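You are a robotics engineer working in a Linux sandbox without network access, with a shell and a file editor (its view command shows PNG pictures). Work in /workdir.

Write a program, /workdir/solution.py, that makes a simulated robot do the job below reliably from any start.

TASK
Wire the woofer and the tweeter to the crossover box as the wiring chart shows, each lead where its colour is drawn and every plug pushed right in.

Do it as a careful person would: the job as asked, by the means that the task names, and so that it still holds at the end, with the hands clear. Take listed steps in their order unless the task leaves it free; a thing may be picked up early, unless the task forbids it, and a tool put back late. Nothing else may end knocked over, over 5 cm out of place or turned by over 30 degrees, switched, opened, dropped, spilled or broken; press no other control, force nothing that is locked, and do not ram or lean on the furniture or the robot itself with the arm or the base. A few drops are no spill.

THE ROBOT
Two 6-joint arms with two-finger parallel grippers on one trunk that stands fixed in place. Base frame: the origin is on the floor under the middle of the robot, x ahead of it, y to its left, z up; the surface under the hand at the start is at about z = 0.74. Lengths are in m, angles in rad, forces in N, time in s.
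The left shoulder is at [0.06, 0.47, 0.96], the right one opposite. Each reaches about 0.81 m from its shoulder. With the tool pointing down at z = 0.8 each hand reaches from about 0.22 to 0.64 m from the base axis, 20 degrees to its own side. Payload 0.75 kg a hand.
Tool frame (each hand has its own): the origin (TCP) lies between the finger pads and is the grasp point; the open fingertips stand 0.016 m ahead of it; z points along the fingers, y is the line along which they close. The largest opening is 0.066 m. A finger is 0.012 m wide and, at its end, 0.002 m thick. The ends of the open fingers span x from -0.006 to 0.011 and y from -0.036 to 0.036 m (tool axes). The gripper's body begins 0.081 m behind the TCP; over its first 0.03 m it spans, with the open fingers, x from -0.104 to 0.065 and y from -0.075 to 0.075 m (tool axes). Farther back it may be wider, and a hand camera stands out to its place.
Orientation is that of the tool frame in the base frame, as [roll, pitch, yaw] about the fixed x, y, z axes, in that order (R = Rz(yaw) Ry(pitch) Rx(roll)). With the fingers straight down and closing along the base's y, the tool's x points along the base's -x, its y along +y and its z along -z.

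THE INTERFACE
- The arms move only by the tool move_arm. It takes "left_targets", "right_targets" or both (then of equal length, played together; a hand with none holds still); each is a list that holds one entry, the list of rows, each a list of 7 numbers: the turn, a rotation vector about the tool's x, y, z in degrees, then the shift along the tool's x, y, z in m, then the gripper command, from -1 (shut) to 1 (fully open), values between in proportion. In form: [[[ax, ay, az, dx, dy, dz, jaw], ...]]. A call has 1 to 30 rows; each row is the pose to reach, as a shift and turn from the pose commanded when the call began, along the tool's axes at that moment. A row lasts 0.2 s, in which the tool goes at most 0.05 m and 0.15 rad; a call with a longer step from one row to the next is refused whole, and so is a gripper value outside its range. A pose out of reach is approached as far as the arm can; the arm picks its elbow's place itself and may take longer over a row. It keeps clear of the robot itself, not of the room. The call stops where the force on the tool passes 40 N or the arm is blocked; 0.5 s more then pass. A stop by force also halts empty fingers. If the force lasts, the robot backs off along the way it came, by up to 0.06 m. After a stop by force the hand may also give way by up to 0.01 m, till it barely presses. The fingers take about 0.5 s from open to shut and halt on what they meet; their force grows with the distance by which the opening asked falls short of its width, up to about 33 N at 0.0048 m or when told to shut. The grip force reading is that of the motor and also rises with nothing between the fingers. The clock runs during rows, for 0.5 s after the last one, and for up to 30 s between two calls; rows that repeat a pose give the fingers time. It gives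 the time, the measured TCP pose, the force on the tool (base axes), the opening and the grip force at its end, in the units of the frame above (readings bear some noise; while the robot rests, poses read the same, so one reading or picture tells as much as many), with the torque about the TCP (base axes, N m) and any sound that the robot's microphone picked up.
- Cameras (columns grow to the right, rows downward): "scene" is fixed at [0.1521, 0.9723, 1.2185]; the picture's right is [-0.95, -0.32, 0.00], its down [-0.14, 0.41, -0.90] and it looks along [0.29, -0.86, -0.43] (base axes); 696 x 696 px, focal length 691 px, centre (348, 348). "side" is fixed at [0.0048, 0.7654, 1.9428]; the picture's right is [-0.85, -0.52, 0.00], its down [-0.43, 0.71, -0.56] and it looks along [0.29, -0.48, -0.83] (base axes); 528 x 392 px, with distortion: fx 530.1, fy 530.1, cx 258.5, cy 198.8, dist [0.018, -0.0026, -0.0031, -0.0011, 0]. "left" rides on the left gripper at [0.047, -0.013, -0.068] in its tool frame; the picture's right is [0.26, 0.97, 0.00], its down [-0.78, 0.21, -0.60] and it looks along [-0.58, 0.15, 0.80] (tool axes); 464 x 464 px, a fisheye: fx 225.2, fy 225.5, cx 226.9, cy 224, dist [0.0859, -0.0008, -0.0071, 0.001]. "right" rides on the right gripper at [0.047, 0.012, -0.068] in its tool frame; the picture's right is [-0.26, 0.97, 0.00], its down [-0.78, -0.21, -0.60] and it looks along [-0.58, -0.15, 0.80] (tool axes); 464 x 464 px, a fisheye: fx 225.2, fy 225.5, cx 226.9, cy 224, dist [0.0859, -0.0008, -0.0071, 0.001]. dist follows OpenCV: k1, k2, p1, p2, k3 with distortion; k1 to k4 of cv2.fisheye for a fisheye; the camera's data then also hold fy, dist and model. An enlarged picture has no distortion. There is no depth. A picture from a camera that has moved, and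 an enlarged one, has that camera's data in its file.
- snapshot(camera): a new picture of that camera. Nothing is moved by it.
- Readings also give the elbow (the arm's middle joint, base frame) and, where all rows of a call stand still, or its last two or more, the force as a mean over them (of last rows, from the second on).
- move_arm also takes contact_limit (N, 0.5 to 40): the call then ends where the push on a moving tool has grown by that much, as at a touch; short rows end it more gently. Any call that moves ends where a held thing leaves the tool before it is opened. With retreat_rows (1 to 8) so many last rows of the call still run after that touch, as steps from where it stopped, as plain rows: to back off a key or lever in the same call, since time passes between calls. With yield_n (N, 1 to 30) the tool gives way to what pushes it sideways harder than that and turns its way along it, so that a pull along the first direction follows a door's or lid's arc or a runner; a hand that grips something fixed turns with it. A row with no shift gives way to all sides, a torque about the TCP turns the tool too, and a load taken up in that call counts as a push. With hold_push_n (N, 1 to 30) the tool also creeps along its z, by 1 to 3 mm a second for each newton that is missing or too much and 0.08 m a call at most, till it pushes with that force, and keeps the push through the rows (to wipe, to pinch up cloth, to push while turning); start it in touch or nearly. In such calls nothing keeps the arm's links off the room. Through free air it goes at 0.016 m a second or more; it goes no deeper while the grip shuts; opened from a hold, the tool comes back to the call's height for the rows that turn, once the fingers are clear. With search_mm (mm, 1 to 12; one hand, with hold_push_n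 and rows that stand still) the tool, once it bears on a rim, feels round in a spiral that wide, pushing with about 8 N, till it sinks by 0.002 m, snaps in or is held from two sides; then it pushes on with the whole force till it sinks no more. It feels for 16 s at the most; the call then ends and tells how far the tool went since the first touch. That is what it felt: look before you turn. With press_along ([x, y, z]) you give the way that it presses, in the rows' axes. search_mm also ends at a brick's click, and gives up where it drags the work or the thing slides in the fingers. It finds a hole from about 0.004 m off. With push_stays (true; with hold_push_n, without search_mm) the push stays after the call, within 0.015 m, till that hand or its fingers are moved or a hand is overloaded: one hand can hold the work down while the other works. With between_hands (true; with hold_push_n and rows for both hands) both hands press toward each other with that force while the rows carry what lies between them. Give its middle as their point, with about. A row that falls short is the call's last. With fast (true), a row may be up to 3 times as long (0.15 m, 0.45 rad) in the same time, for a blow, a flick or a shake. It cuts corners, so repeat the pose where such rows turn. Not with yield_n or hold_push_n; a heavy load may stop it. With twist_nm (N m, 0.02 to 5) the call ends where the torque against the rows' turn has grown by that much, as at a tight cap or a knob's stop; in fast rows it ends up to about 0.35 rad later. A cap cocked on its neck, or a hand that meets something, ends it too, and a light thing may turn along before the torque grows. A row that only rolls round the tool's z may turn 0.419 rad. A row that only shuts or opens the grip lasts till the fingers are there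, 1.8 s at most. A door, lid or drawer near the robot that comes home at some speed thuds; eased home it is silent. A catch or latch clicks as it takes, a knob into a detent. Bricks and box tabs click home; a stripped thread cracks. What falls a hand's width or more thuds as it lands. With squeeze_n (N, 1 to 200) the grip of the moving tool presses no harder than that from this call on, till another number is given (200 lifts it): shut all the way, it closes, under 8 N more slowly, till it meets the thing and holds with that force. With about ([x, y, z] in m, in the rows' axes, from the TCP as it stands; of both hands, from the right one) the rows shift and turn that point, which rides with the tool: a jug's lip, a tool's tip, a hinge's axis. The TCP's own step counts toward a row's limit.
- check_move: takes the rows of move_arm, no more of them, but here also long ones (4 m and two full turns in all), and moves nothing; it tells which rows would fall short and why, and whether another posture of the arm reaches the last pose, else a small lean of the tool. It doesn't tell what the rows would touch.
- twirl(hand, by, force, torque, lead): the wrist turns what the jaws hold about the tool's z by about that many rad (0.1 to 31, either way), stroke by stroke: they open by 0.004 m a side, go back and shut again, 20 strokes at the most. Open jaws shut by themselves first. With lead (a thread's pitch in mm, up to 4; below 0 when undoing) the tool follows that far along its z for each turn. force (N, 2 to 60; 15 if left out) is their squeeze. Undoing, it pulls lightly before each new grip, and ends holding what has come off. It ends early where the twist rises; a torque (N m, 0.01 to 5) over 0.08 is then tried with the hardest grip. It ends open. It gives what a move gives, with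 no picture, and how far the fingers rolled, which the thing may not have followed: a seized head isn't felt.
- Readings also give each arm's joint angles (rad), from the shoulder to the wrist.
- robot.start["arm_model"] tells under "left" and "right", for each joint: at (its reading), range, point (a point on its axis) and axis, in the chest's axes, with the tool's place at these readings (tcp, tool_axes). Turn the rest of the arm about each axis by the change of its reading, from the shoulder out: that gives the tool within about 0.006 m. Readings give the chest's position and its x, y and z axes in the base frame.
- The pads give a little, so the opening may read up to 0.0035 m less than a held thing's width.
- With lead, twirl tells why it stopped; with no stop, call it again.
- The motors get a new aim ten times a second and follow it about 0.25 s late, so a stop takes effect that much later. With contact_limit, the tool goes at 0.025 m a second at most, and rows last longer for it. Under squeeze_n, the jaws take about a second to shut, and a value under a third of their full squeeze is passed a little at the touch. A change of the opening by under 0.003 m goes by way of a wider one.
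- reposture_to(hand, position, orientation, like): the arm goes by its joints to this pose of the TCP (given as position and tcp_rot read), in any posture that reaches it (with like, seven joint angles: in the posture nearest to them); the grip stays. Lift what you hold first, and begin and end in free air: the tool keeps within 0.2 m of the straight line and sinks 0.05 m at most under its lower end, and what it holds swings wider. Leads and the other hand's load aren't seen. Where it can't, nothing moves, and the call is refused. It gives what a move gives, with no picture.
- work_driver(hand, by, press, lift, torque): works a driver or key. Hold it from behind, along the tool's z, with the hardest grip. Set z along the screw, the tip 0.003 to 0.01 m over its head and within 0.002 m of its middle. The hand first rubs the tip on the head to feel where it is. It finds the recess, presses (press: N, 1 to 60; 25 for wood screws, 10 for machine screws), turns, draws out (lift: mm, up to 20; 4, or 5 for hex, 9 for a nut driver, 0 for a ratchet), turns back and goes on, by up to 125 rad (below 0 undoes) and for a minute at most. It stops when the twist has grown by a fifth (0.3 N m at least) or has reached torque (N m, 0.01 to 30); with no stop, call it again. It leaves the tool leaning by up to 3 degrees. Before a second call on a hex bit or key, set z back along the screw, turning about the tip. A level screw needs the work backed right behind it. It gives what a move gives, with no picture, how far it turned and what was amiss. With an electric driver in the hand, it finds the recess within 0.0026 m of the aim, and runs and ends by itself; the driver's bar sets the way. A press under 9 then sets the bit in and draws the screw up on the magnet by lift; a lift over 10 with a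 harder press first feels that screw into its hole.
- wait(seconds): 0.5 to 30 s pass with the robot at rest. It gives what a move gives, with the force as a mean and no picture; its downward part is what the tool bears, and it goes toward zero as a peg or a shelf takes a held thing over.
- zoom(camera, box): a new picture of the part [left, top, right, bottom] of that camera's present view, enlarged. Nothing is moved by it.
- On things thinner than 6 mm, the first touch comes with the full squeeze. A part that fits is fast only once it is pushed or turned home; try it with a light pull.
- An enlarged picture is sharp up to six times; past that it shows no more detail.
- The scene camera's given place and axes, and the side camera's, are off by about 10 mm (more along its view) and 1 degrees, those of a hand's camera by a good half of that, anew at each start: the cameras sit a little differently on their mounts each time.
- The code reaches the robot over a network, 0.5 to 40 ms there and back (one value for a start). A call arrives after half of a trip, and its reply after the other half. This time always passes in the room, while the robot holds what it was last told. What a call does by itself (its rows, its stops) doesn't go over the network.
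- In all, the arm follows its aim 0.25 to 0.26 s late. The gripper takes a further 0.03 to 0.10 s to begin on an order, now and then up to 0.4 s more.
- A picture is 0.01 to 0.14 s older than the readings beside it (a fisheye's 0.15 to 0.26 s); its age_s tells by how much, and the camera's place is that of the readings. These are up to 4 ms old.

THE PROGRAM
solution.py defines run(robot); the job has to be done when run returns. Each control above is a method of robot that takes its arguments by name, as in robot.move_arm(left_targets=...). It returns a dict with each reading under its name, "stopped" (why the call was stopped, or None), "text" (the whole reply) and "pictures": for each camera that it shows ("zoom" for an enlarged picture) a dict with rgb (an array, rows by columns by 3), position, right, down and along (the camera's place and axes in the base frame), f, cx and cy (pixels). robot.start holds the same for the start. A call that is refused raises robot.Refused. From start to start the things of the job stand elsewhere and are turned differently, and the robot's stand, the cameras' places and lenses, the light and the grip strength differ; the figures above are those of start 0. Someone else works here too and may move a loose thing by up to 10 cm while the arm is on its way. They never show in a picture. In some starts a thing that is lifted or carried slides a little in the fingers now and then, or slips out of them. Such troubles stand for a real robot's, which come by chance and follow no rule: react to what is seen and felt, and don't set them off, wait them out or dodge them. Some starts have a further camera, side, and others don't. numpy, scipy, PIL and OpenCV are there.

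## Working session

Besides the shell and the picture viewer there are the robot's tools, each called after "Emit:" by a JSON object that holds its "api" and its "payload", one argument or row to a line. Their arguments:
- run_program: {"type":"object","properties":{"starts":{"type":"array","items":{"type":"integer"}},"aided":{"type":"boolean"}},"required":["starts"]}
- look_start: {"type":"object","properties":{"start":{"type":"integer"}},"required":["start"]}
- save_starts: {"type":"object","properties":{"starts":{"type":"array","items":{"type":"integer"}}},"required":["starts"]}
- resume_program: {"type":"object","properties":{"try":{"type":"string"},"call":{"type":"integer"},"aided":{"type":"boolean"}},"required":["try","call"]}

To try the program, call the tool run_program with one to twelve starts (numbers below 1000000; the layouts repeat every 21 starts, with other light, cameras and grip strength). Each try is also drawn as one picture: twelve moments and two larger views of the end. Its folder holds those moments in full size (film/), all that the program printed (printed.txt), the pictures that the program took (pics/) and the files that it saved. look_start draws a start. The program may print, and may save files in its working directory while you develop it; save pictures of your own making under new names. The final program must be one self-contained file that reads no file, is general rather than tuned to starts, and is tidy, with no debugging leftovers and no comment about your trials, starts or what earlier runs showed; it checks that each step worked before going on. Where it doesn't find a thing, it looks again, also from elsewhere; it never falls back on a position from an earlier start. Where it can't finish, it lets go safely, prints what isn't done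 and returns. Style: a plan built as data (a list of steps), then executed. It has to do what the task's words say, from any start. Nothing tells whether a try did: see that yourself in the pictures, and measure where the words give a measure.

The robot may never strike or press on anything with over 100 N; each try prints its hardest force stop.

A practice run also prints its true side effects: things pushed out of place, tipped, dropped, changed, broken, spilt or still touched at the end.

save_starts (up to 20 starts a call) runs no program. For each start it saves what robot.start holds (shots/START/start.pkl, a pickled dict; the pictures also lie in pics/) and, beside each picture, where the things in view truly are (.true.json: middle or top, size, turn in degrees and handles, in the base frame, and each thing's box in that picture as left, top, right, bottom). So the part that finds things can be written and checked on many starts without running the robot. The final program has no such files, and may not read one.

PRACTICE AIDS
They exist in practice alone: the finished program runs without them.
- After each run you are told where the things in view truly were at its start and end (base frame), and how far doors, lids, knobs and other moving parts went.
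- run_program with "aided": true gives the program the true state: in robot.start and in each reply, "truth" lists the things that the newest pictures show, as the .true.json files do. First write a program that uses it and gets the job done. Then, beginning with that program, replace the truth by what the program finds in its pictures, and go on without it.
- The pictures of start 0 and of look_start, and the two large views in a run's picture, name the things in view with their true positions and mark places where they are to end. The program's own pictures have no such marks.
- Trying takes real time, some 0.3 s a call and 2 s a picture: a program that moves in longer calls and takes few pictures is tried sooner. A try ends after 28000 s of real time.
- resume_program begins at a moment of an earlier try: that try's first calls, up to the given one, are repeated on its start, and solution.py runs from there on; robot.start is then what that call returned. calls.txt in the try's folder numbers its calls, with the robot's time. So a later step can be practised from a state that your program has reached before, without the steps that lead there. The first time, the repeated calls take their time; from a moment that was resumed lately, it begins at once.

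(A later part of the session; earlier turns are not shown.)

Emit:
{"api": "run_program", "payload": {
  "starts": [20011,73412,150007,233333,318765,402118,487654,561203,649999,777001,865432,999983]
}}

```text
start 20011: the program ran to its end; ended at 555 s after 487 calls; force stops 0; side effects: none; picture: runs/040_start20011/film.png
truly, at the start (base frame, m): red test lead middle [0.284, 0.233, 0.743]; red plug middle [0.38, 0.296, 0.746], turned -77.0 degrees; red plug middle [0.397, 0.218, 0.746], turned -77.0 degrees; black test lead middle [0.337, 0.061, 0.743]; black plug middle [0.412, 0.148, 0.746], turned -61.0 degrees; black plug middle [0.45, 0.077, 0.746], turned -61.0 degrees; yellow test lead middle [0.323, -0.089, 0.743]; yellow plug middle [0.427, -0.041, 0.746], turned -86.0 degrees; yellow plug middle [0.433, -0.121, 0.746], turned -86.0 degrees; blue test lead middle [0.309, -0.231, 0.743]; blue plug middle [0.421, -0.257, 0.746], turned -124.0 degrees; blue plug middle [0.377, -0.324, 0.746], turned -124.0 degrees; woofer test box middle [0.588, 0.222, 0.784], turned -88.0 degrees; tweeter test box middle [0.584, -0.265, 0.784], turned -103.0 degrees; crossover box middle [0.576, -0.013, 0.782], turned -89.0 degrees
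truly, at the end (base frame, m): red test lead middle [0.393, 0.156, 0.762]; red plug middle [0.501, 0.244, 0.78], turned -87.0 degrees; red plug middle [0.488, 0.076, 0.78], turned -89.0 degrees; black test lead middle [0.396, 0.108, 0.759]; black plug middle [0.503, 0.192, 0.78], turned -88.0 degrees; black plug middle [0.489, 0.024, 0.78], turned -89.0 degrees; yellow test lead middle [0.397, -0.156, 0.762]; yellow plug middle [0.491, -0.052, 0.78], turned -89.0 degrees; yellow plug middle [0.494, -0.272, 0.78], turned -103.0 degrees; blue test lead middle [0.394, -0.157, 0.76]; blue plug middle [0.492, -0.104, 0.78], turned -89.0 degrees; blue plug middle [0.506, -0.221, 0.78], turned -103.0 degrees; thumb nut middle [0.36, -0.585, 0.747], turned -90.0 degrees; new diaphragm middle [0.385, 0.605, 0.748], turned -98.0 degrees; grey coil middle [0.44, -0.575, 0.749], turned -65.0 degrees; thumb nut middle [0.39, -0.66, 0.747], turned -90.0 degrees
All eight plugs are right in.

start 73412: the program ran to its end; ended at 528 s after 469 calls; force stops 0; side effects: none; picture: runs/040_start73412/film.png
truly, at the start (base frame, m): red test lead middle [0.293, 0.222, 0.743]; red plug middle [0.373, 0.304, 0.746], turned -65.0 degrees; red plug middle [0.407, 0.232, 0.746], turned -65.0 degrees; black test lead middle [0.358, 0.101, 0.743]; black plug middle [0.452, 0.166, 0.746], turned -76.0 degrees; black plug middle [0.472, 0.089, 0.746], turned -76.0 degrees; yellow test lead middle [0.317, -0.056, 0.743]; yellow plug middle [0.423, -0.011, 0.746], turned -87.0 degrees; yellow plug middle [0.427, -0.09, 0.746], turned -87.0 degrees; blue test lead middle [0.308, -0.203, 0.743]; blue plug middle [0.422, -0.212, 0.746], turned -115.0 degrees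; blue plug middle [0.389, -0.285, 0.746], turned -115.0 degrees; tweeter test box middle [0.584, -0.221, 0.784], turned -90.0 degrees; crossover box middle [0.6, 0.035, 0.782], turned -90.0 degrees; woofer test box middle [0.593, 0.276, 0.784], turned -89.0 degrees
truly, at the end (base frame, m): red test lead middle [0.409, 0.208, 0.763]; red plug middle [0.507, 0.3, 0.78], turned -88.0 degrees; red plug middle [0.514, 0.125, 0.78], turned -90.0 degrees; black test lead middle [0.411, 0.157, 0.759]; black plug middle [0.508, 0.248, 0.78], turned -88.0 degrees; black plug middle [0.514, 0.073, 0.78], turned -90.0 degrees; yellow test lead middle [0.417, -0.123, 0.765]; yellow plug middle [0.514, -0.003, 0.78], turned -90.0 degrees; yellow plug middle [0.499, -0.248, 0.78], turned -89.0 degrees; blue test lead middle [0.403, -0.121, 0.761]; blue plug middle [0.514, -0.055, 0.78], turned -90.0 degrees; blue plug middle [0.498, -0.196, 0.78], turned -90.0 degrees; thumb nut middle [0.36, -0.535, 0.747], turned -90.0 degrees; grey coil middle [0.44, -0.525, 0.749], turned -65.0 degrees; thumb nut middle [0.39, -0.61, 0.747], turned -90.0 degrees; thumb nut middle [0.46, -0.61, 0.747], turned -90.0 degrees
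All eight plugs are right in.

start 150007: the program ran to its end; ended at 567 s after 491 calls; force stops 0; side effects: none; picture: runs/040_start150007/film.png
truly, at the start (base frame, m): red test lead middle [0.316, 0.208, 0.743]; red plug middle [0.402, 0.284, 0.746], turned -69.0 degrees; red plug middle [0.431, 0.21, 0.746], turned -69.0 degrees; black test lead middle [0.29, 0.05, 0.743]; black plug middle [0.391, 0.104, 0.746], turned -82.0 degrees; black plug middle [0.403, 0.025, 0.746], turned -82.0 degrees; yellow test lead middle [0.329, -0.106, 0.743]; yellow plug middle [0.408, -0.023, 0.746], turned -64.0 degrees; yellow plug middle [0.443, -0.094, 0.746], turned -64.0 degrees; blue test lead middle [0.294, -0.243, 0.743]; blue plug middle [0.402, -0.204, 0.746], turned -90.0 degrees; blue plug middle [0.401, -0.284, 0.746], turned -90.0 degrees; woofer test box middle [0.577, 0.272, 0.784], turned -90.0 degrees; crossover box middle [0.583, 0.024, 0.782], turned -88.0 degrees; tweeter test box middle [0.585, -0.221, 0.784], turned -84.0 degrees
truly, at the end (base frame, m): red test lead middle [0.394, 0.203, 0.759]; red plug middle [0.49, 0.297, 0.78], turned -89.0 degrees; red plug middle [0.494, 0.111, 0.78], turned -88.0 degrees; black test lead middle [0.393, 0.152, 0.766]; black plug middle [0.491, 0.245, 0.78], turned -89.0 degrees; black plug middle [0.496, 0.059, 0.78], turned -88.0 degrees; yellow test lead middle [0.41, -0.14, 0.764]; yellow plug middle [0.499, -0.017, 0.78], turned -88.0 degrees; yellow plug middle [0.502, -0.255, 0.78], turned -84.0 degrees; blue test lead middle [0.395, -0.139, 0.76]; blue plug middle [0.5, -0.069, 0.78], turned -88.0 degrees; blue plug middle [0.497, -0.204, 0.78], turned -84.0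 degrees; thumb nut middle [0.36, -0.535, 0.747], turned -90.0 degrees; grey coil middle [0.44, -0.525, 0.749], turned -65.0 degrees; thumb nut middle [0.39, -0.61, 0.747], turned -90.0 degrees; thumb nut middle [0.46, -0.61, 0.747], turned -90.0 degrees
All eight plugs are right in.

start 233333: the program ran to its end; ended at 553 s after 479 calls; force stops 0; side effects: none; picture: runs/040_start233333/film.png
truly, at the start (base frame, m): red test lead middle [0.401, 0.451, 0.743]; red plug middle [0.506, 0.498, 0.746], turned -87.0 degrees; red plug middle [0.511, 0.418, 0.746], turned -87.0 degrees; black test lead middle [0.336, 0.23, 0.743]; black plug middle [0.451, 0.234, 0.746], turned -109.0 degrees; black plug middle [0.425, 0.158, 0.746], turned -109.0 degrees; yellow test lead middle [0.355, 0.094, 0.743]; yellow plug middle [0.47, 0.098, 0.746], turned -109.0 degrees; yellow plug middle [0.444, 0.022, 0.746], turned -109.0 degrees; blue test lead middle [0.379, -0.035, 0.743]; blue plug middle [0.49, -0.061, 0.746], turned -124.0 degrees; blue plug middle [0.446, -0.128, 0.746], turned -124.0 degrees; tweeter test box middle [0.644, -0.12, 0.784], turned -94.0 degrees; woofer test box middle [0.637, 0.381, 0.784], turned -93.0 degrees; crossover box middle [0.65, 0.135, 0.782], turned -90.0 degrees
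truly, at the end (base frame, m): red test lead middle [0.46, 0.317, 0.761]; red plug middle [0.552, 0.411, 0.78], turned -93.0 degrees; red plug middle [0.564, 0.225, 0.78], turned -90.0 degrees; black test lead middle [0.459, 0.265, 0.759]; black plug middle [0.55, 0.359, 0.78], turned -93.0 degrees; black plug middle [0.564, 0.173, 0.78], turned -90.0 degrees; yellow test lead middle [0.469, -0.019, 0.762]; yellow plug middle [0.564, 0.097, 0.78], turned -90.0 degrees; yellow plug middle [0.557, -0.141, 0.78], turned -94.0 degrees; blue test lead middle [0.458, -0.032, 0.763]; blue plug middle [0.564, 0.045, 0.78], turned -90.0 degrees; blue plug middle [0.56, -0.089, 0.78], turned -94.0 degrees; thumb nut middle [0.41, -0.435, 0.747], turned -90.0 degrees; thumb nut middle [0.44, -0.51, 0.747], turned -90.0 degrees; grey coil middle [0.49, -0.425, 0.749], turned -65.0 degrees; thumb nut middle [0.51, -0.51, 0.747], turned -90.0 degrees
All eight plugs are right in.

start 318765: the program ran to its end; ended at 610 s after 515 calls; force stops 0; side effects: none; picture: runs/040_start318765/film.png
truly, at the start (base frame, m): red test lead middle [0.354, 0.295, 0.745]; red plug middle [0.432, 0.381, 0.746], turned -65.0 degrees; red plug middle [0.467, 0.309, 0.746], turned -61.0 degrees; black test lead middle [0.362, 0.241, 0.743]; black plug middle [0.477, 0.236, 0.746], turned -112.0 degrees; black plug middle [0.446, 0.163, 0.746], turned -113.0 degrees; yellow test lead middle [0.366, 0.015, 0.743]; yellow plug middle [0.475, 0.05, 0.746], turned -93.0 degrees; yellow plug middle [0.472, -0.03, 0.746], turned -93.0 degrees; blue test lead middle [0.366, -0.144, 0.743]; blue plug middle [0.468, -0.09, 0.746], turned -82.0 degrees; blue plug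 middle [0.479, -0.169, 0.746], turned -82.0 degrees; woofer test box middle [0.63, 0.39, 0.784], turned -91.0 degrees
truly, at the end (base frame, m): red test lead middle [0.457, 0.318, 0.758]; red plug middle [0.544, 0.416, 0.78], turned -90.0 degrees; red plug middle [0.564, 0.225, 0.78], turned -90.0 degrees; black test lead middle [0.457, 0.266, 0.759]; black plug middle [0.544, 0.364, 0.78], turned -90.0 degrees; black plug middle [0.564, 0.173, 0.78], turned -90.0 degrees; yellow test lead middle [0.471, -0.023, 0.762]; yellow plug middle [0.564, 0.097, 0.78], turned -90.0 degrees; yellow plug middle [0.556, -0.149, 0.78], turned -94.0 degrees; blue test lead middle [0.459, -0.036, 0.762]; blue plug middle [0.564, 0.045, 0.78], turned -90.0 degrees; blue plug middle [0.56, -0.097, 0.78], turned -94.0 degrees; thumb nut middle [0.41, -0.435, 0.747], turned -90.0 degrees; thumb nut middle [0.44, -0.51, 0.747], turned -90.0 degrees; grey coil middle [0.49, -0.425, 0.749], turned -65.0 degrees; thumb nut middle [0.51, -0.51, 0.747], turned -90.0 degrees
the blue plug in HIGH -: a lead pulls at the blue plug
All eight plugs are right in.

start 402118: the program ran to its end; ended at 527 s after 454 calls; force stops 0; side effects: none; picture: runs/040_start402118/film.png
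truly, at the start (base frame, m): red test lead middle [0.24, 0.198, 0.741]; red plug middle [0.35, 0.233, 0.746], turned -93.0 degrees; red plug middle [0.346, 0.153, 0.746], turned -93.0 degrees; black test lead middle [0.303, 0.105, 0.743]; black plug middle [0.424, 0.113, 0.746], turned -116.0 degrees; black plug middle [0.389, 0.041, 0.746], turned -116.0 degrees; yellow test lead middle [0.313, -0.079, 0.743]; yellow plug middle [0.422, -0.042, 0.746], turned -91.0 degrees; yellow plug middle [0.42, -0.122, 0.746], turned -91.0 degrees; blue test lead middle [0.36, -0.209, 0.743]; blue plug middle [0.469, -0.171, 0.746], turned -91.0 degrees; blue plug middle [0.467, -0.251, 0.746], turned -91.0 degrees; woofer test box middle [0.572, 0.217, 0.784], turned -89.0 degrees; tweeter test box middle [0.59, -0.289, 0.784], turned -91.0 degrees; crossover box middle [0.592, -0.027, 0.782], turned -90.0 degrees
truly, at the end (base frame, m): red test lead middle [0.396, 0.146, 0.764]; red plug middle [0.486, 0.242, 0.78], turned -89.0 degrees; red plug middle [0.506, 0.063, 0.78], turned -90.0 degrees; black test lead middle [0.399, 0.085, 0.759]; black plug middle [0.486, 0.19, 0.78], turned -89.0 degrees; black plug middle [0.506, 0.011, 0.78], turned -90.0 degrees; yellow test lead middle [0.413, -0.188, 0.774]; yellow plug middle [0.507, -0.066, 0.78], turned -89.0 degrees; yellow plug middle [0.504, -0.313, 0.78], turned -92.0 degrees; blue test lead middle [0.407, -0.19, 0.758]; blue plug middle [0.507, -0.117, 0.78], turned -90.0 degrees; blue plug middle [0.505, -0.261, 0.78], turned -91.0 degrees; thumb nut middle [0.36, -0.585, 0.747], turned -90.0 degrees; grey coil middle [0.44, -0.575, 0.749], turned -65.0 degrees; new diaphragm middle [0.385, 0.605, 0.748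], turned -98.0 degrees; thumb nut middle [0.39, -0.66, 0.747], turned -90.0 degrees
All eight plugs are right in.

start 487654: the program ran to its end; ended at 595 s after 516 calls; force stops 0; side effects: none; picture: runs/040_start487654/film.png
truly, at the start (base frame, m): red test lead middle [0.283, 0.229, 0.743]; red plug middle [0.377, 0.295, 0.746], turned -75.0 degrees; red plug middle [0.397, 0.218, 0.746], turned -75.0 degrees; black test lead middle [0.324, 0.026, 0.744]; black plug middle [0.397, 0.115, 0.746], turned -58.0 degrees; black plug middle [0.431, 0.056, 0.746], turned -55.0 degrees; yellow test lead middle [0.341, -0.081, 0.744]; yellow plug middle [0.435, -0.023, 0.746], turned -82.0 degrees; yellow plug middle [0.458, -0.098, 0.746], turned -78.0 degrees; blue test lead middle [0.255, -0.135, 0.742]; blue plug middle [0.357, -0.08, 0.746], turned -78.0 degrees; blue plug middle [0.367, -0.158, 0.746], turned -82.0 degrees; crossover box middle [0.588, 0.024, 0.782], turned -87.0 degrees; tweeter test box middle [0.575, -0.218, 0.784], turned -90.0 degrees; woofer test box middle [0.59, 0.289, 0.784], turned -83.0 degrees
truly, at the end (base frame, m): red test lead middle [0.407, 0.211, 0.757]; red plug middle [0.501, 0.303, 0.78], turned -82.0 degrees; red plug middle [0.497, 0.109, 0.78], turned -87.0 degrees; black test lead middle [0.408, 0.147, 0.757]; black plug middle [0.508, 0.252, 0.78], turned -82.0 degrees; black plug middle [0.5, 0.057, 0.78], turned -87.0 degrees; yellow test lead middle [0.404, -0.131, 0.762]; yellow plug middle [0.504, -0.019, 0.78], turned -87.0 degrees; yellow plug middle [0.489, -0.245, 0.78], turned -90.0 degrees; blue test lead middle [0.394, -0.13, 0.76]; blue plug middle [0.508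, -0.071, 0.78], turned -87.0 degrees; blue plug middle [0.489, -0.193, 0.78], turned -90.0 degrees; thumb nut middle [0.36, -0.535, 0.747], turned -90.0 degrees; grey coil middle [0.44, -0.525, 0.749], turned -65.0 degrees; thumb nut middle [0.39, -0.61, 0.747], turned -90.0 degrees; thumb nut middle [0.46, -0.61, 0.747], turned -90.0 degrees
the yellow plug in HIGH +: the fingers do not get round the yellow plug
All eight plugs are right in.

start 561203: the program ran to its end; ended at 570 s after 502 calls; force stops 0; side effects: none; picture: runs/040_start561203/film.png
truly, at the start (base frame, m): red test lead middle [0.282, 0.198, 0.743]; red plug middle [0.37, 0.272, 0.746], turned -70.0 degrees; red plug middle [0.397, 0.197, 0.746], turned -70.0 degrees; black test lead middle [0.255, 0.024, 0.744]; black plug middle [0.355, 0.081, 0.746], turned -77.0 degrees; black plug middle [0.368, 0.004, 0.746], turned -84.0 degrees; yellow test lead middle [0.251, -0.078, 0.743]; yellow plug middle [0.364, -0.074, 0.746], turned -111.0 degrees; yellow plug middle [0.34, -0.154, 0.746], turned -110.0 degrees; blue test lead middle [0.28, -0.221, 0.743]; blue plug middle [0.392, -0.195, 0.746], turned -97.0 degrees; blue plug middle [0.381, -0.275, 0.746], turned -97.0 degrees; woofer test box middle [0.541, 0.237, 0.784], turned -88.0 degrees; crossover box middle [0.537, -0.022, 0.782], turned -88.0 degrees; tweeter test box middle [0.528, -0.282, 0.784], turned -94.0 degrees
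truly, at the end (base frame, m): red test lead middle [0.355, 0.163, 0.759]; red plug middle [0.454, 0.26, 0.78], turned -88.0 degrees; red plug middle [0.448, 0.065, 0.78], turned -88.0 degrees; black test lead middle [0.353, 0.113, 0.768]; black plug middle [0.456, 0.208, 0.78], turned -88.0 degrees; black plug middle [0.45, 0.013, 0.78], turned -88.0 degrees; yellow test lead middle [0.354, -0.179, 0.764]; yellow plug middle [0.453, -0.063, 0.78], turned -88.0 degrees; yellow plug middle [0.44, -0.302, 0.78], turned -94.0 degrees; blue test lead middle [0.346, -0.178, 0.76]; blue plug middle [0.455, -0.115, 0.78], turned -88.0 degrees; blue plug middle [0.444, -0.25, 0.78], turned -94.0 degrees; thumb nut middle [0.31, -0.585, 0.747], turned -90.0 degrees; grey coil middle [0.39, -0.575, 0.749], turned -65.0 degrees; new diaphragm middle [0.335, 0.605, 0.748], turned -98.0 degrees; cream coil middle [0.485, -0.555, 0.753], turned -105.0 degrees
All eight plugs are right in.

start 649999: the program ran to its end; ended at 564 s after 480 calls; force stops 0; side effects: none; picture: runs/040_start649999/film.png
truly, at the start (base frame, m): red test lead middle [0.333, 0.431, 0.743]; red plug middle [0.448, 0.436, 0.746], turned -108.0 degrees; red plug middle [0.424, 0.36, 0.746], turned -108.0 degrees; black test lead middle [0.308, 0.213, 0.743]; black plug middle [0.423, 0.218, 0.746], turned -108.0 degrees; black plug middle [0.398, 0.142, 0.746], turned -108.0 degrees; yellow test lead middle [0.295, 0.07, 0.743]; yellow plug middle [0.409, 0.082, 0.746], turned -105.0 degrees; yellow plug middle [0.389, 0.005, 0.746], turned -104.0 degrees; blue test lead middle [0.295, -0.148, 0.743]; blue plug middle [0.41, -0.139, 0.746], turned -106.0 degrees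; blue plug middle [0.388, -0.216, 0.746], turned -106.0 degrees; tweeter test box middle [0.587, -0.155, 0.784], turned -99.0 degrees; crossover box middle [0.6, 0.085, 0.782], turned -90.0 degrees; woofer test box middle [0.588, 0.325, 0.784], turned -98.0 degrees
truly, at the end (base frame, m): red test lead middle [0.412, 0.27, 0.761]; red plug middle [0.506, 0.362, 0.78], turned -98.0 degrees; red plug middle [0.514, 0.175, 0.78], turned -90.0 degrees; black test lead middle [0.41, 0.219, 0.759]; black plug middle [0.499, 0.31, 0.78], turned -97.0 degrees; black plug middle [0.514, 0.123, 0.78], turned -90.0 degrees; yellow test lead middle [0.409, -0.053, 0.764]; yellow plug middle [0.514, 0.047, 0.78], turned -90.0 degrees; yellow plug middle [0.498, -0.167, 0.78], turned -99.0 degrees; blue test lead middle [0.406, -0.052, 0.76]; blue plug middle [0.514, -0.005, 0.78], turned -90.0 degrees; blue plug middle [0.506, -0.116, 0.78], turned -99.0 degrees; thumb nut middle [0.36, -0.485, 0.747], turned -90.0 degrees; grey coil middle [0.44, -0.475, 0.749], turned -65.0 degrees; thumb nut middle [0.39, -0.56, 0.747], turned -90.0 degrees; thumb nut middle [0.46, -0.56, 0.747], turned -90.0 degrees
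All eight plugs are right in.

start 777001: the program ran to its end; ended at 566 s after 501 calls; force stops 0; side effects: none; picture: runs/040_start777001/film.png
truly, at the start (base frame, m): red test lead middle [0.306, 0.187, 0.743]; red plug middle [0.399, 0.24, 0.746], turned -81.0 degrees; red plug middle [0.427, 0.166, 0.746], turned -85.0 degrees; black test lead middle [0.311, 0.172, 0.744]; black plug middle [0.423, 0.202, 0.746], turned -98.0 degrees; black plug middle [0.413, 0.121, 0.746], turned -95.0 degrees; yellow test lead middle [0.301, -0.121, 0.743]; yellow plug middle [0.391, -0.049, 0.746], turned -72.0 degrees; yellow plug middle [0.416, -0.125, 0.746], turned -72.0 degrees; blue test lead middle [0.283, -0.309, 0.743]; blue plug middle [0.364, -0.227, 0.746], turned -65.0 degrees; blue plug middle [0.397, -0.3, 0.746], turned -65.0 degrees; tweeter test box middle [0.532, -0.274, 0.784], turned -94.0 degrees; crossover box middle [0.546, -0.009, 0.782], turned -89.0 degrees; woofer test box middle [0.548, 0.227, 0.784], turned -92.0 degrees
truly, at the end (base frame, m): red test lead middle [0.363, 0.15, 0.764]; red plug middle [0.463, 0.256, 0.78], turned -91.0 degrees; red plug middle [0.458, 0.079, 0.78], turned -89.0 degrees; black test lead middle [0.362, 0.123, 0.764]; black plug middle [0.462, 0.204, 0.78], turned -92.0 degrees; black plug middle [0.46, 0.027, 0.78], turned -89.0 degrees; yellow test lead middle [0.363, -0.167, 0.763]; yellow plug middle [0.461, -0.049, 0.78], turned -89.0 degrees; yellow plug middle [0.444, -0.293, 0.78], turned -94.0 degrees; blue test lead middle [0.352, -0.165, 0.76]; blue plug middle [0.462, -0.101, 0.78], turned -89.0 degrees; blue plug middle [0.448, -0.241, 0.78], turned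 -94.0 degrees; thumb nut middle [0.31, -0.585, 0.747], turned -90.0 degrees; grey coil middle [0.39, -0.575, 0.749], turned -65.0 degrees; new diaphragm middle [0.335, 0.605, 0.748], turned -98.0 degrees; cream coil middle [0.485, -0.555, 0.753], turned -105.0 degrees
the black plug in LOW -: a lead pulls at the black plug
All eight plugs are right in.

start 865432: the program ran to its end; ended at 571 s after 497 calls; force stops 0; side effects: none; picture: runs/040_start865432/film.png
truly, at the start (base frame, m): red test lead middle [0.306, 0.188, 0.743]; red plug middle [0.399, 0.24, 0.746], turned -81.0 degrees; red plug middle [0.427, 0.166, 0.746], turned -85.0 degrees; black test lead middle [0.311, 0.172, 0.744]; black plug middle [0.423, 0.202, 0.746], turned -98.0 degrees; black plug middle [0.413, 0.121, 0.746], turned -95.0 degrees; yellow test lead middle [0.301, -0.121, 0.743]; yellow plug middle [0.391, -0.049, 0.746], turned -72.0 degrees; yellow plug middle [0.416, -0.125, 0.746], turned -72.0 degrees; blue test lead middle [0.283, -0.309, 0.743]; blue plug middle [0.364, -0.227, 0.746], turned -65.0 degrees; blue plug middle [0.397, -0.3, 0.746], turned -65.0 degrees; woofer test box middle [0.548, 0.228, 0.784], turned -92.0 degrees; crossover box middle [0.546, -0.009, 0.782], turned -89.0 degrees; tweeter test box middle [0.532, -0.273, 0.784], turned -94.0 degrees
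truly, at the end (base frame, m): red test lead middle [0.363, 0.15, 0.765]; red plug middle [0.463, 0.256, 0.78], turned -91.0 degrees; red plug middle [0.458, 0.079, 0.78], turned -89.0 degrees; black test lead middle [0.362, 0.122, 0.764]; black plug middle [0.461, 0.204, 0.78], turned -91.0 degrees; black plug middle [0.46, 0.027, 0.78], turned -89.0 degrees; yellow test lead middle [0.363, -0.167, 0.763]; yellow plug middle [0.461, -0.049, 0.78], turned -89.0 degrees; yellow plug middle [0.444, -0.293, 0.78], turned -94.0 degrees; blue test lead middle [0.352, -0.165, 0.76]; blue plug middle [0.462, -0.101, 0.78], turned -89.0 degrees; blue plug middle [0.448, -0.241, 0.78], turned -94.0 degrees; thumb nut middle [0.31, -0.585, 0.747], turned -90.0 degrees; grey coil middle [0.39, -0.575, 0.749], turned -65.0 degrees; new diaphragm middle [0.335, 0.605, 0.748], turned -98.0 degrees; cream coil middle [0.485, -0.555, 0.753], turned -105.0 degrees
the black plug in LOW -: a lead pulls at the black plug
All eight plugs are right in.

start 999983: the program ran to its end; ended at 556 s after 479 calls; force stops 0; side effects: none; picture: runs/040_start999983/film.png
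truly, at the start (base frame, m): red test lead middle [0.257, 0.287, 0.743]; red plug middle [0.372, 0.287, 0.746], turned -111.0 degrees; red plug middle [0.344, 0.212, 0.746], turned -111.0 degrees; black test lead middle [0.244, 0.102, 0.743]; black plug middle [0.357, 0.125, 0.746], turned -99.0 degrees; black plug middle [0.344, 0.046, 0.746], turned -99.0 degrees; yellow test lead middle [0.273, -0.093, 0.743]; yellow plug middle [0.376, -0.043, 0.746], turned -85.0 degrees; yellow plug middle [0.384, -0.122, 0.746], turned -85.0 degrees; blue test lead middle [0.316, -0.339, 0.743]; blue plug middle [0.384, -0.247, 0.746], turned -57.0 degrees; blue plug middle [0.428, -0.314, 0.746], turned -57.0 degrees; crossover box middle [0.534, -0.026, 0.782], turned -97.0 degrees; woofer test box middle [0.537, 0.224, 0.784], turned -96.0 degrees; tweeter test box middle [0.55, -0.265, 0.784], turned -90.0 degrees
truly, at the end (base frame, m): red test lead middle [0.358, 0.173, 0.762]; red plug middle [0.455, 0.259, 0.78], turned -97.0 degrees; red plug middle [0.46, 0.074, 0.78], turned -97.0 degrees; black test lead middle [0.353, 0.12, 0.759]; black plug middle [0.449, 0.207, 0.78], turned -96.0 degrees; black plug middle [0.453, 0.023, 0.78], turned -97.0 degrees; yellow test lead middle [0.365, -0.172, 0.763]; yellow plug middle [0.444, -0.053, 0.78], turned -97.0 degrees; yellow plug middle [0.464, -0.291, 0.78], turned -90.0 degrees; blue test lead middle [0.347, -0.173, 0.76]; blue plug middle [0.437, -0.104, 0.78], turned -97.0 degrees; blue plug middle [0.464, -0.239, 0.78], turned -90.0 degrees; thumb nut middle [0.31, -0.585, 0.747], turned -90.0 degrees; grey coil middle [0.39, -0.575, 0.749], turned -65.0 degrees; new diaphragm middle [0.335, 0.605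, 0.748], turned -98.0 degrees; cream coil middle [0.485, -0.555, 0.753], turned -105.0 degrees
All eight plugs are right in.
```

View /workdir/runs/040_start402118/film.png

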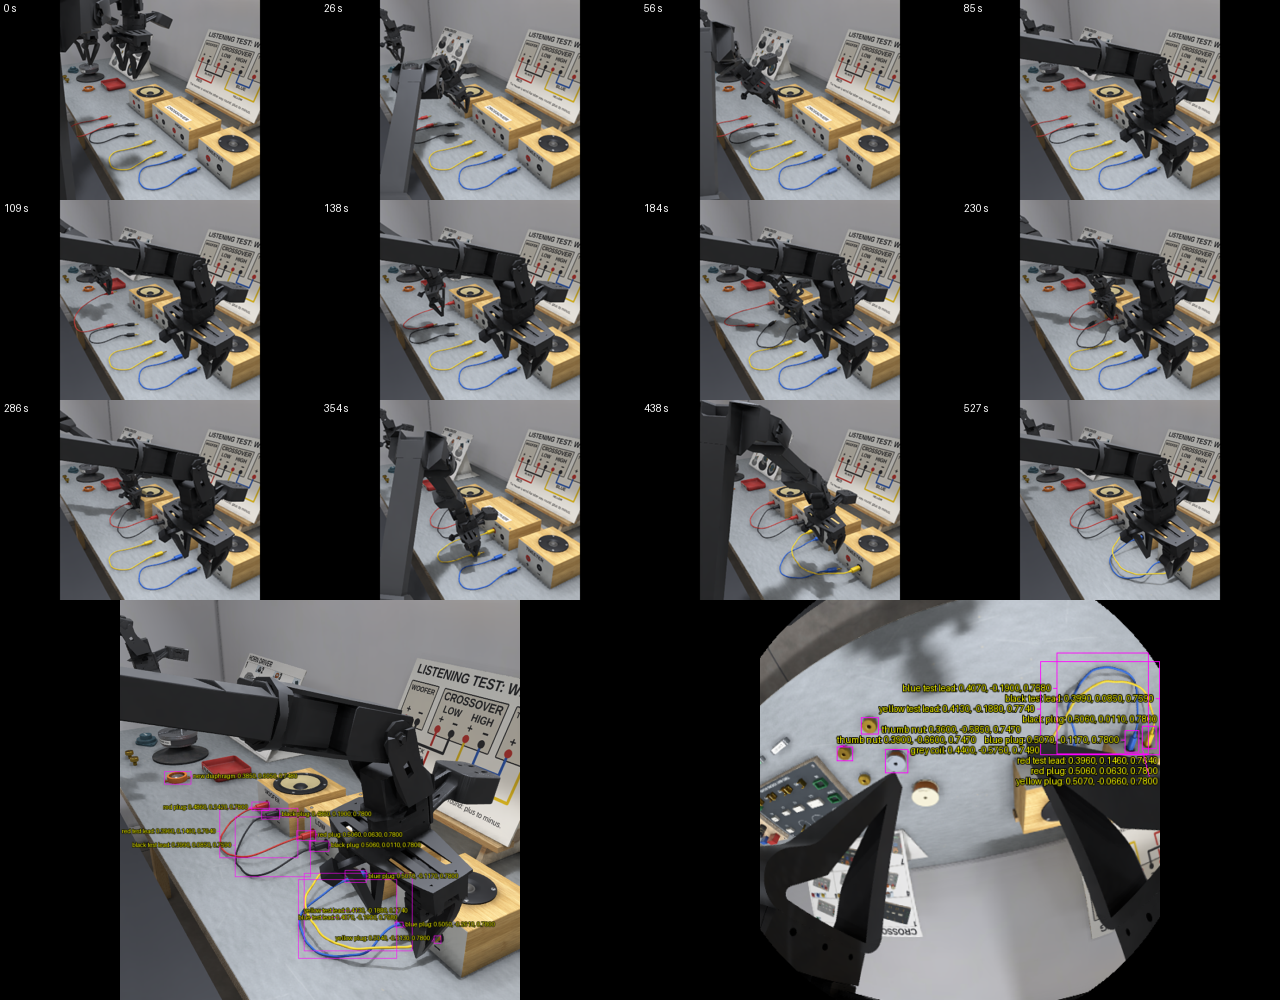

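```bash
cd /workdir; ls runs/040_start402118 runs/040_start402118/film; ls runs/040_start402118/pics | tail -12; cat dev/pics.py | head -40
```

```text
runs/040_start402118:
calls.txt
film
film.png
pics
printed.txt
solution.py

runs/040_start402118/film:
00_0s.png
01_26s.png
02_56s.png
03_85s.png
04_109s.png
05_138s.png
06_184s.png
07_230s.png
08_286s.png
09_354s.png
10_438s.png
11_527s.png
484_zoom.json
484_zoom.png
486_zoom.json
486_zoom.png
489_zoom.json
489_zoom.png
491_zoom.json
491_zoom.png
495_zoom.json
495_zoom.png
497_zoom.json
497_zoom.png
"""pics.py RUN a b [cols size]: the saved pictures of a run"""
import sys,glob,os,cv2,numpy as np
run=sorted(glob.glob('/workdir/runs/'+sys.argv[1]+'*'))[-1]; a,b=int(sys.argv[2]),int(sys.argv[3])
cols=int(sys.argv[4]) if len(sys.argv)>4 else 4; size=int(sys.argv[5]) if len(sys.argv)>5 else 400
fs=[f for f in sorted(glob.glob(run+'/pics/*.png')) if a<=int(os.path.basename(f).split('_')[0])<=b]
ims=[]
for f in fs:
    im=cv2.resize(cv2.imread(f),(size,size)); im=(255*(im/255.)**0.7).astype(np.uint8)
    cv2.putText(im,os.path.basename(f),(5,18),0,0.6,(0,255,0),2); ims.append(im)
while len(ims)%cols: ims.append(np.zeros_like(ims[0]))
cv2.imwrite('/workdir/tmp/m.jpg',np.vstack([np.hstack(ims[i:i+cols]) for i in range(0,len(ims),cols)]))
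print(len(fs))
```

```bash
cd /workdir; cat > dev/ends.py <<'EOF'
"""ends.py BATCH: the last four socket close-ups of each try in a batch"""
import sys,glob,os,cv2,numpy as np
rows=[]
for run in sorted(glob.glob('/workdir/runs/'+sys.argv[1]+'_start*'),key=lambda r:int(r.split('start')[1])):
    fs=sorted(glob.glob(run+'/pics/*_zoom.png'),key=lambda f:int(os.path.basename(f).split('_')[0]))[-4:][::-1]
    ims=[(255*(cv2.resize(cv2.imread(f),(240,240),interpolation=cv2.INTER_AREA)[::-1,::-1]/255.)**0.6).astype(np.uint8) for f in fs]
    im=np.ascontiguousarray(np.hstack(ims)); cv2.putText(im,run.split('start')[1],(5,18),0,0.6,(0,160,0),2); rows.append(im)
if len(rows)%2: rows.append(np.zeros_like(rows[0]))
cv2.imwrite('/workdir/tmp/m.jpg',np.vstack([np.hstack(rows[i:i+2]) for i in range(0,len(rows),2)]))
EOF
python3 dev/ends.py 040
```

```text
(no output)
```

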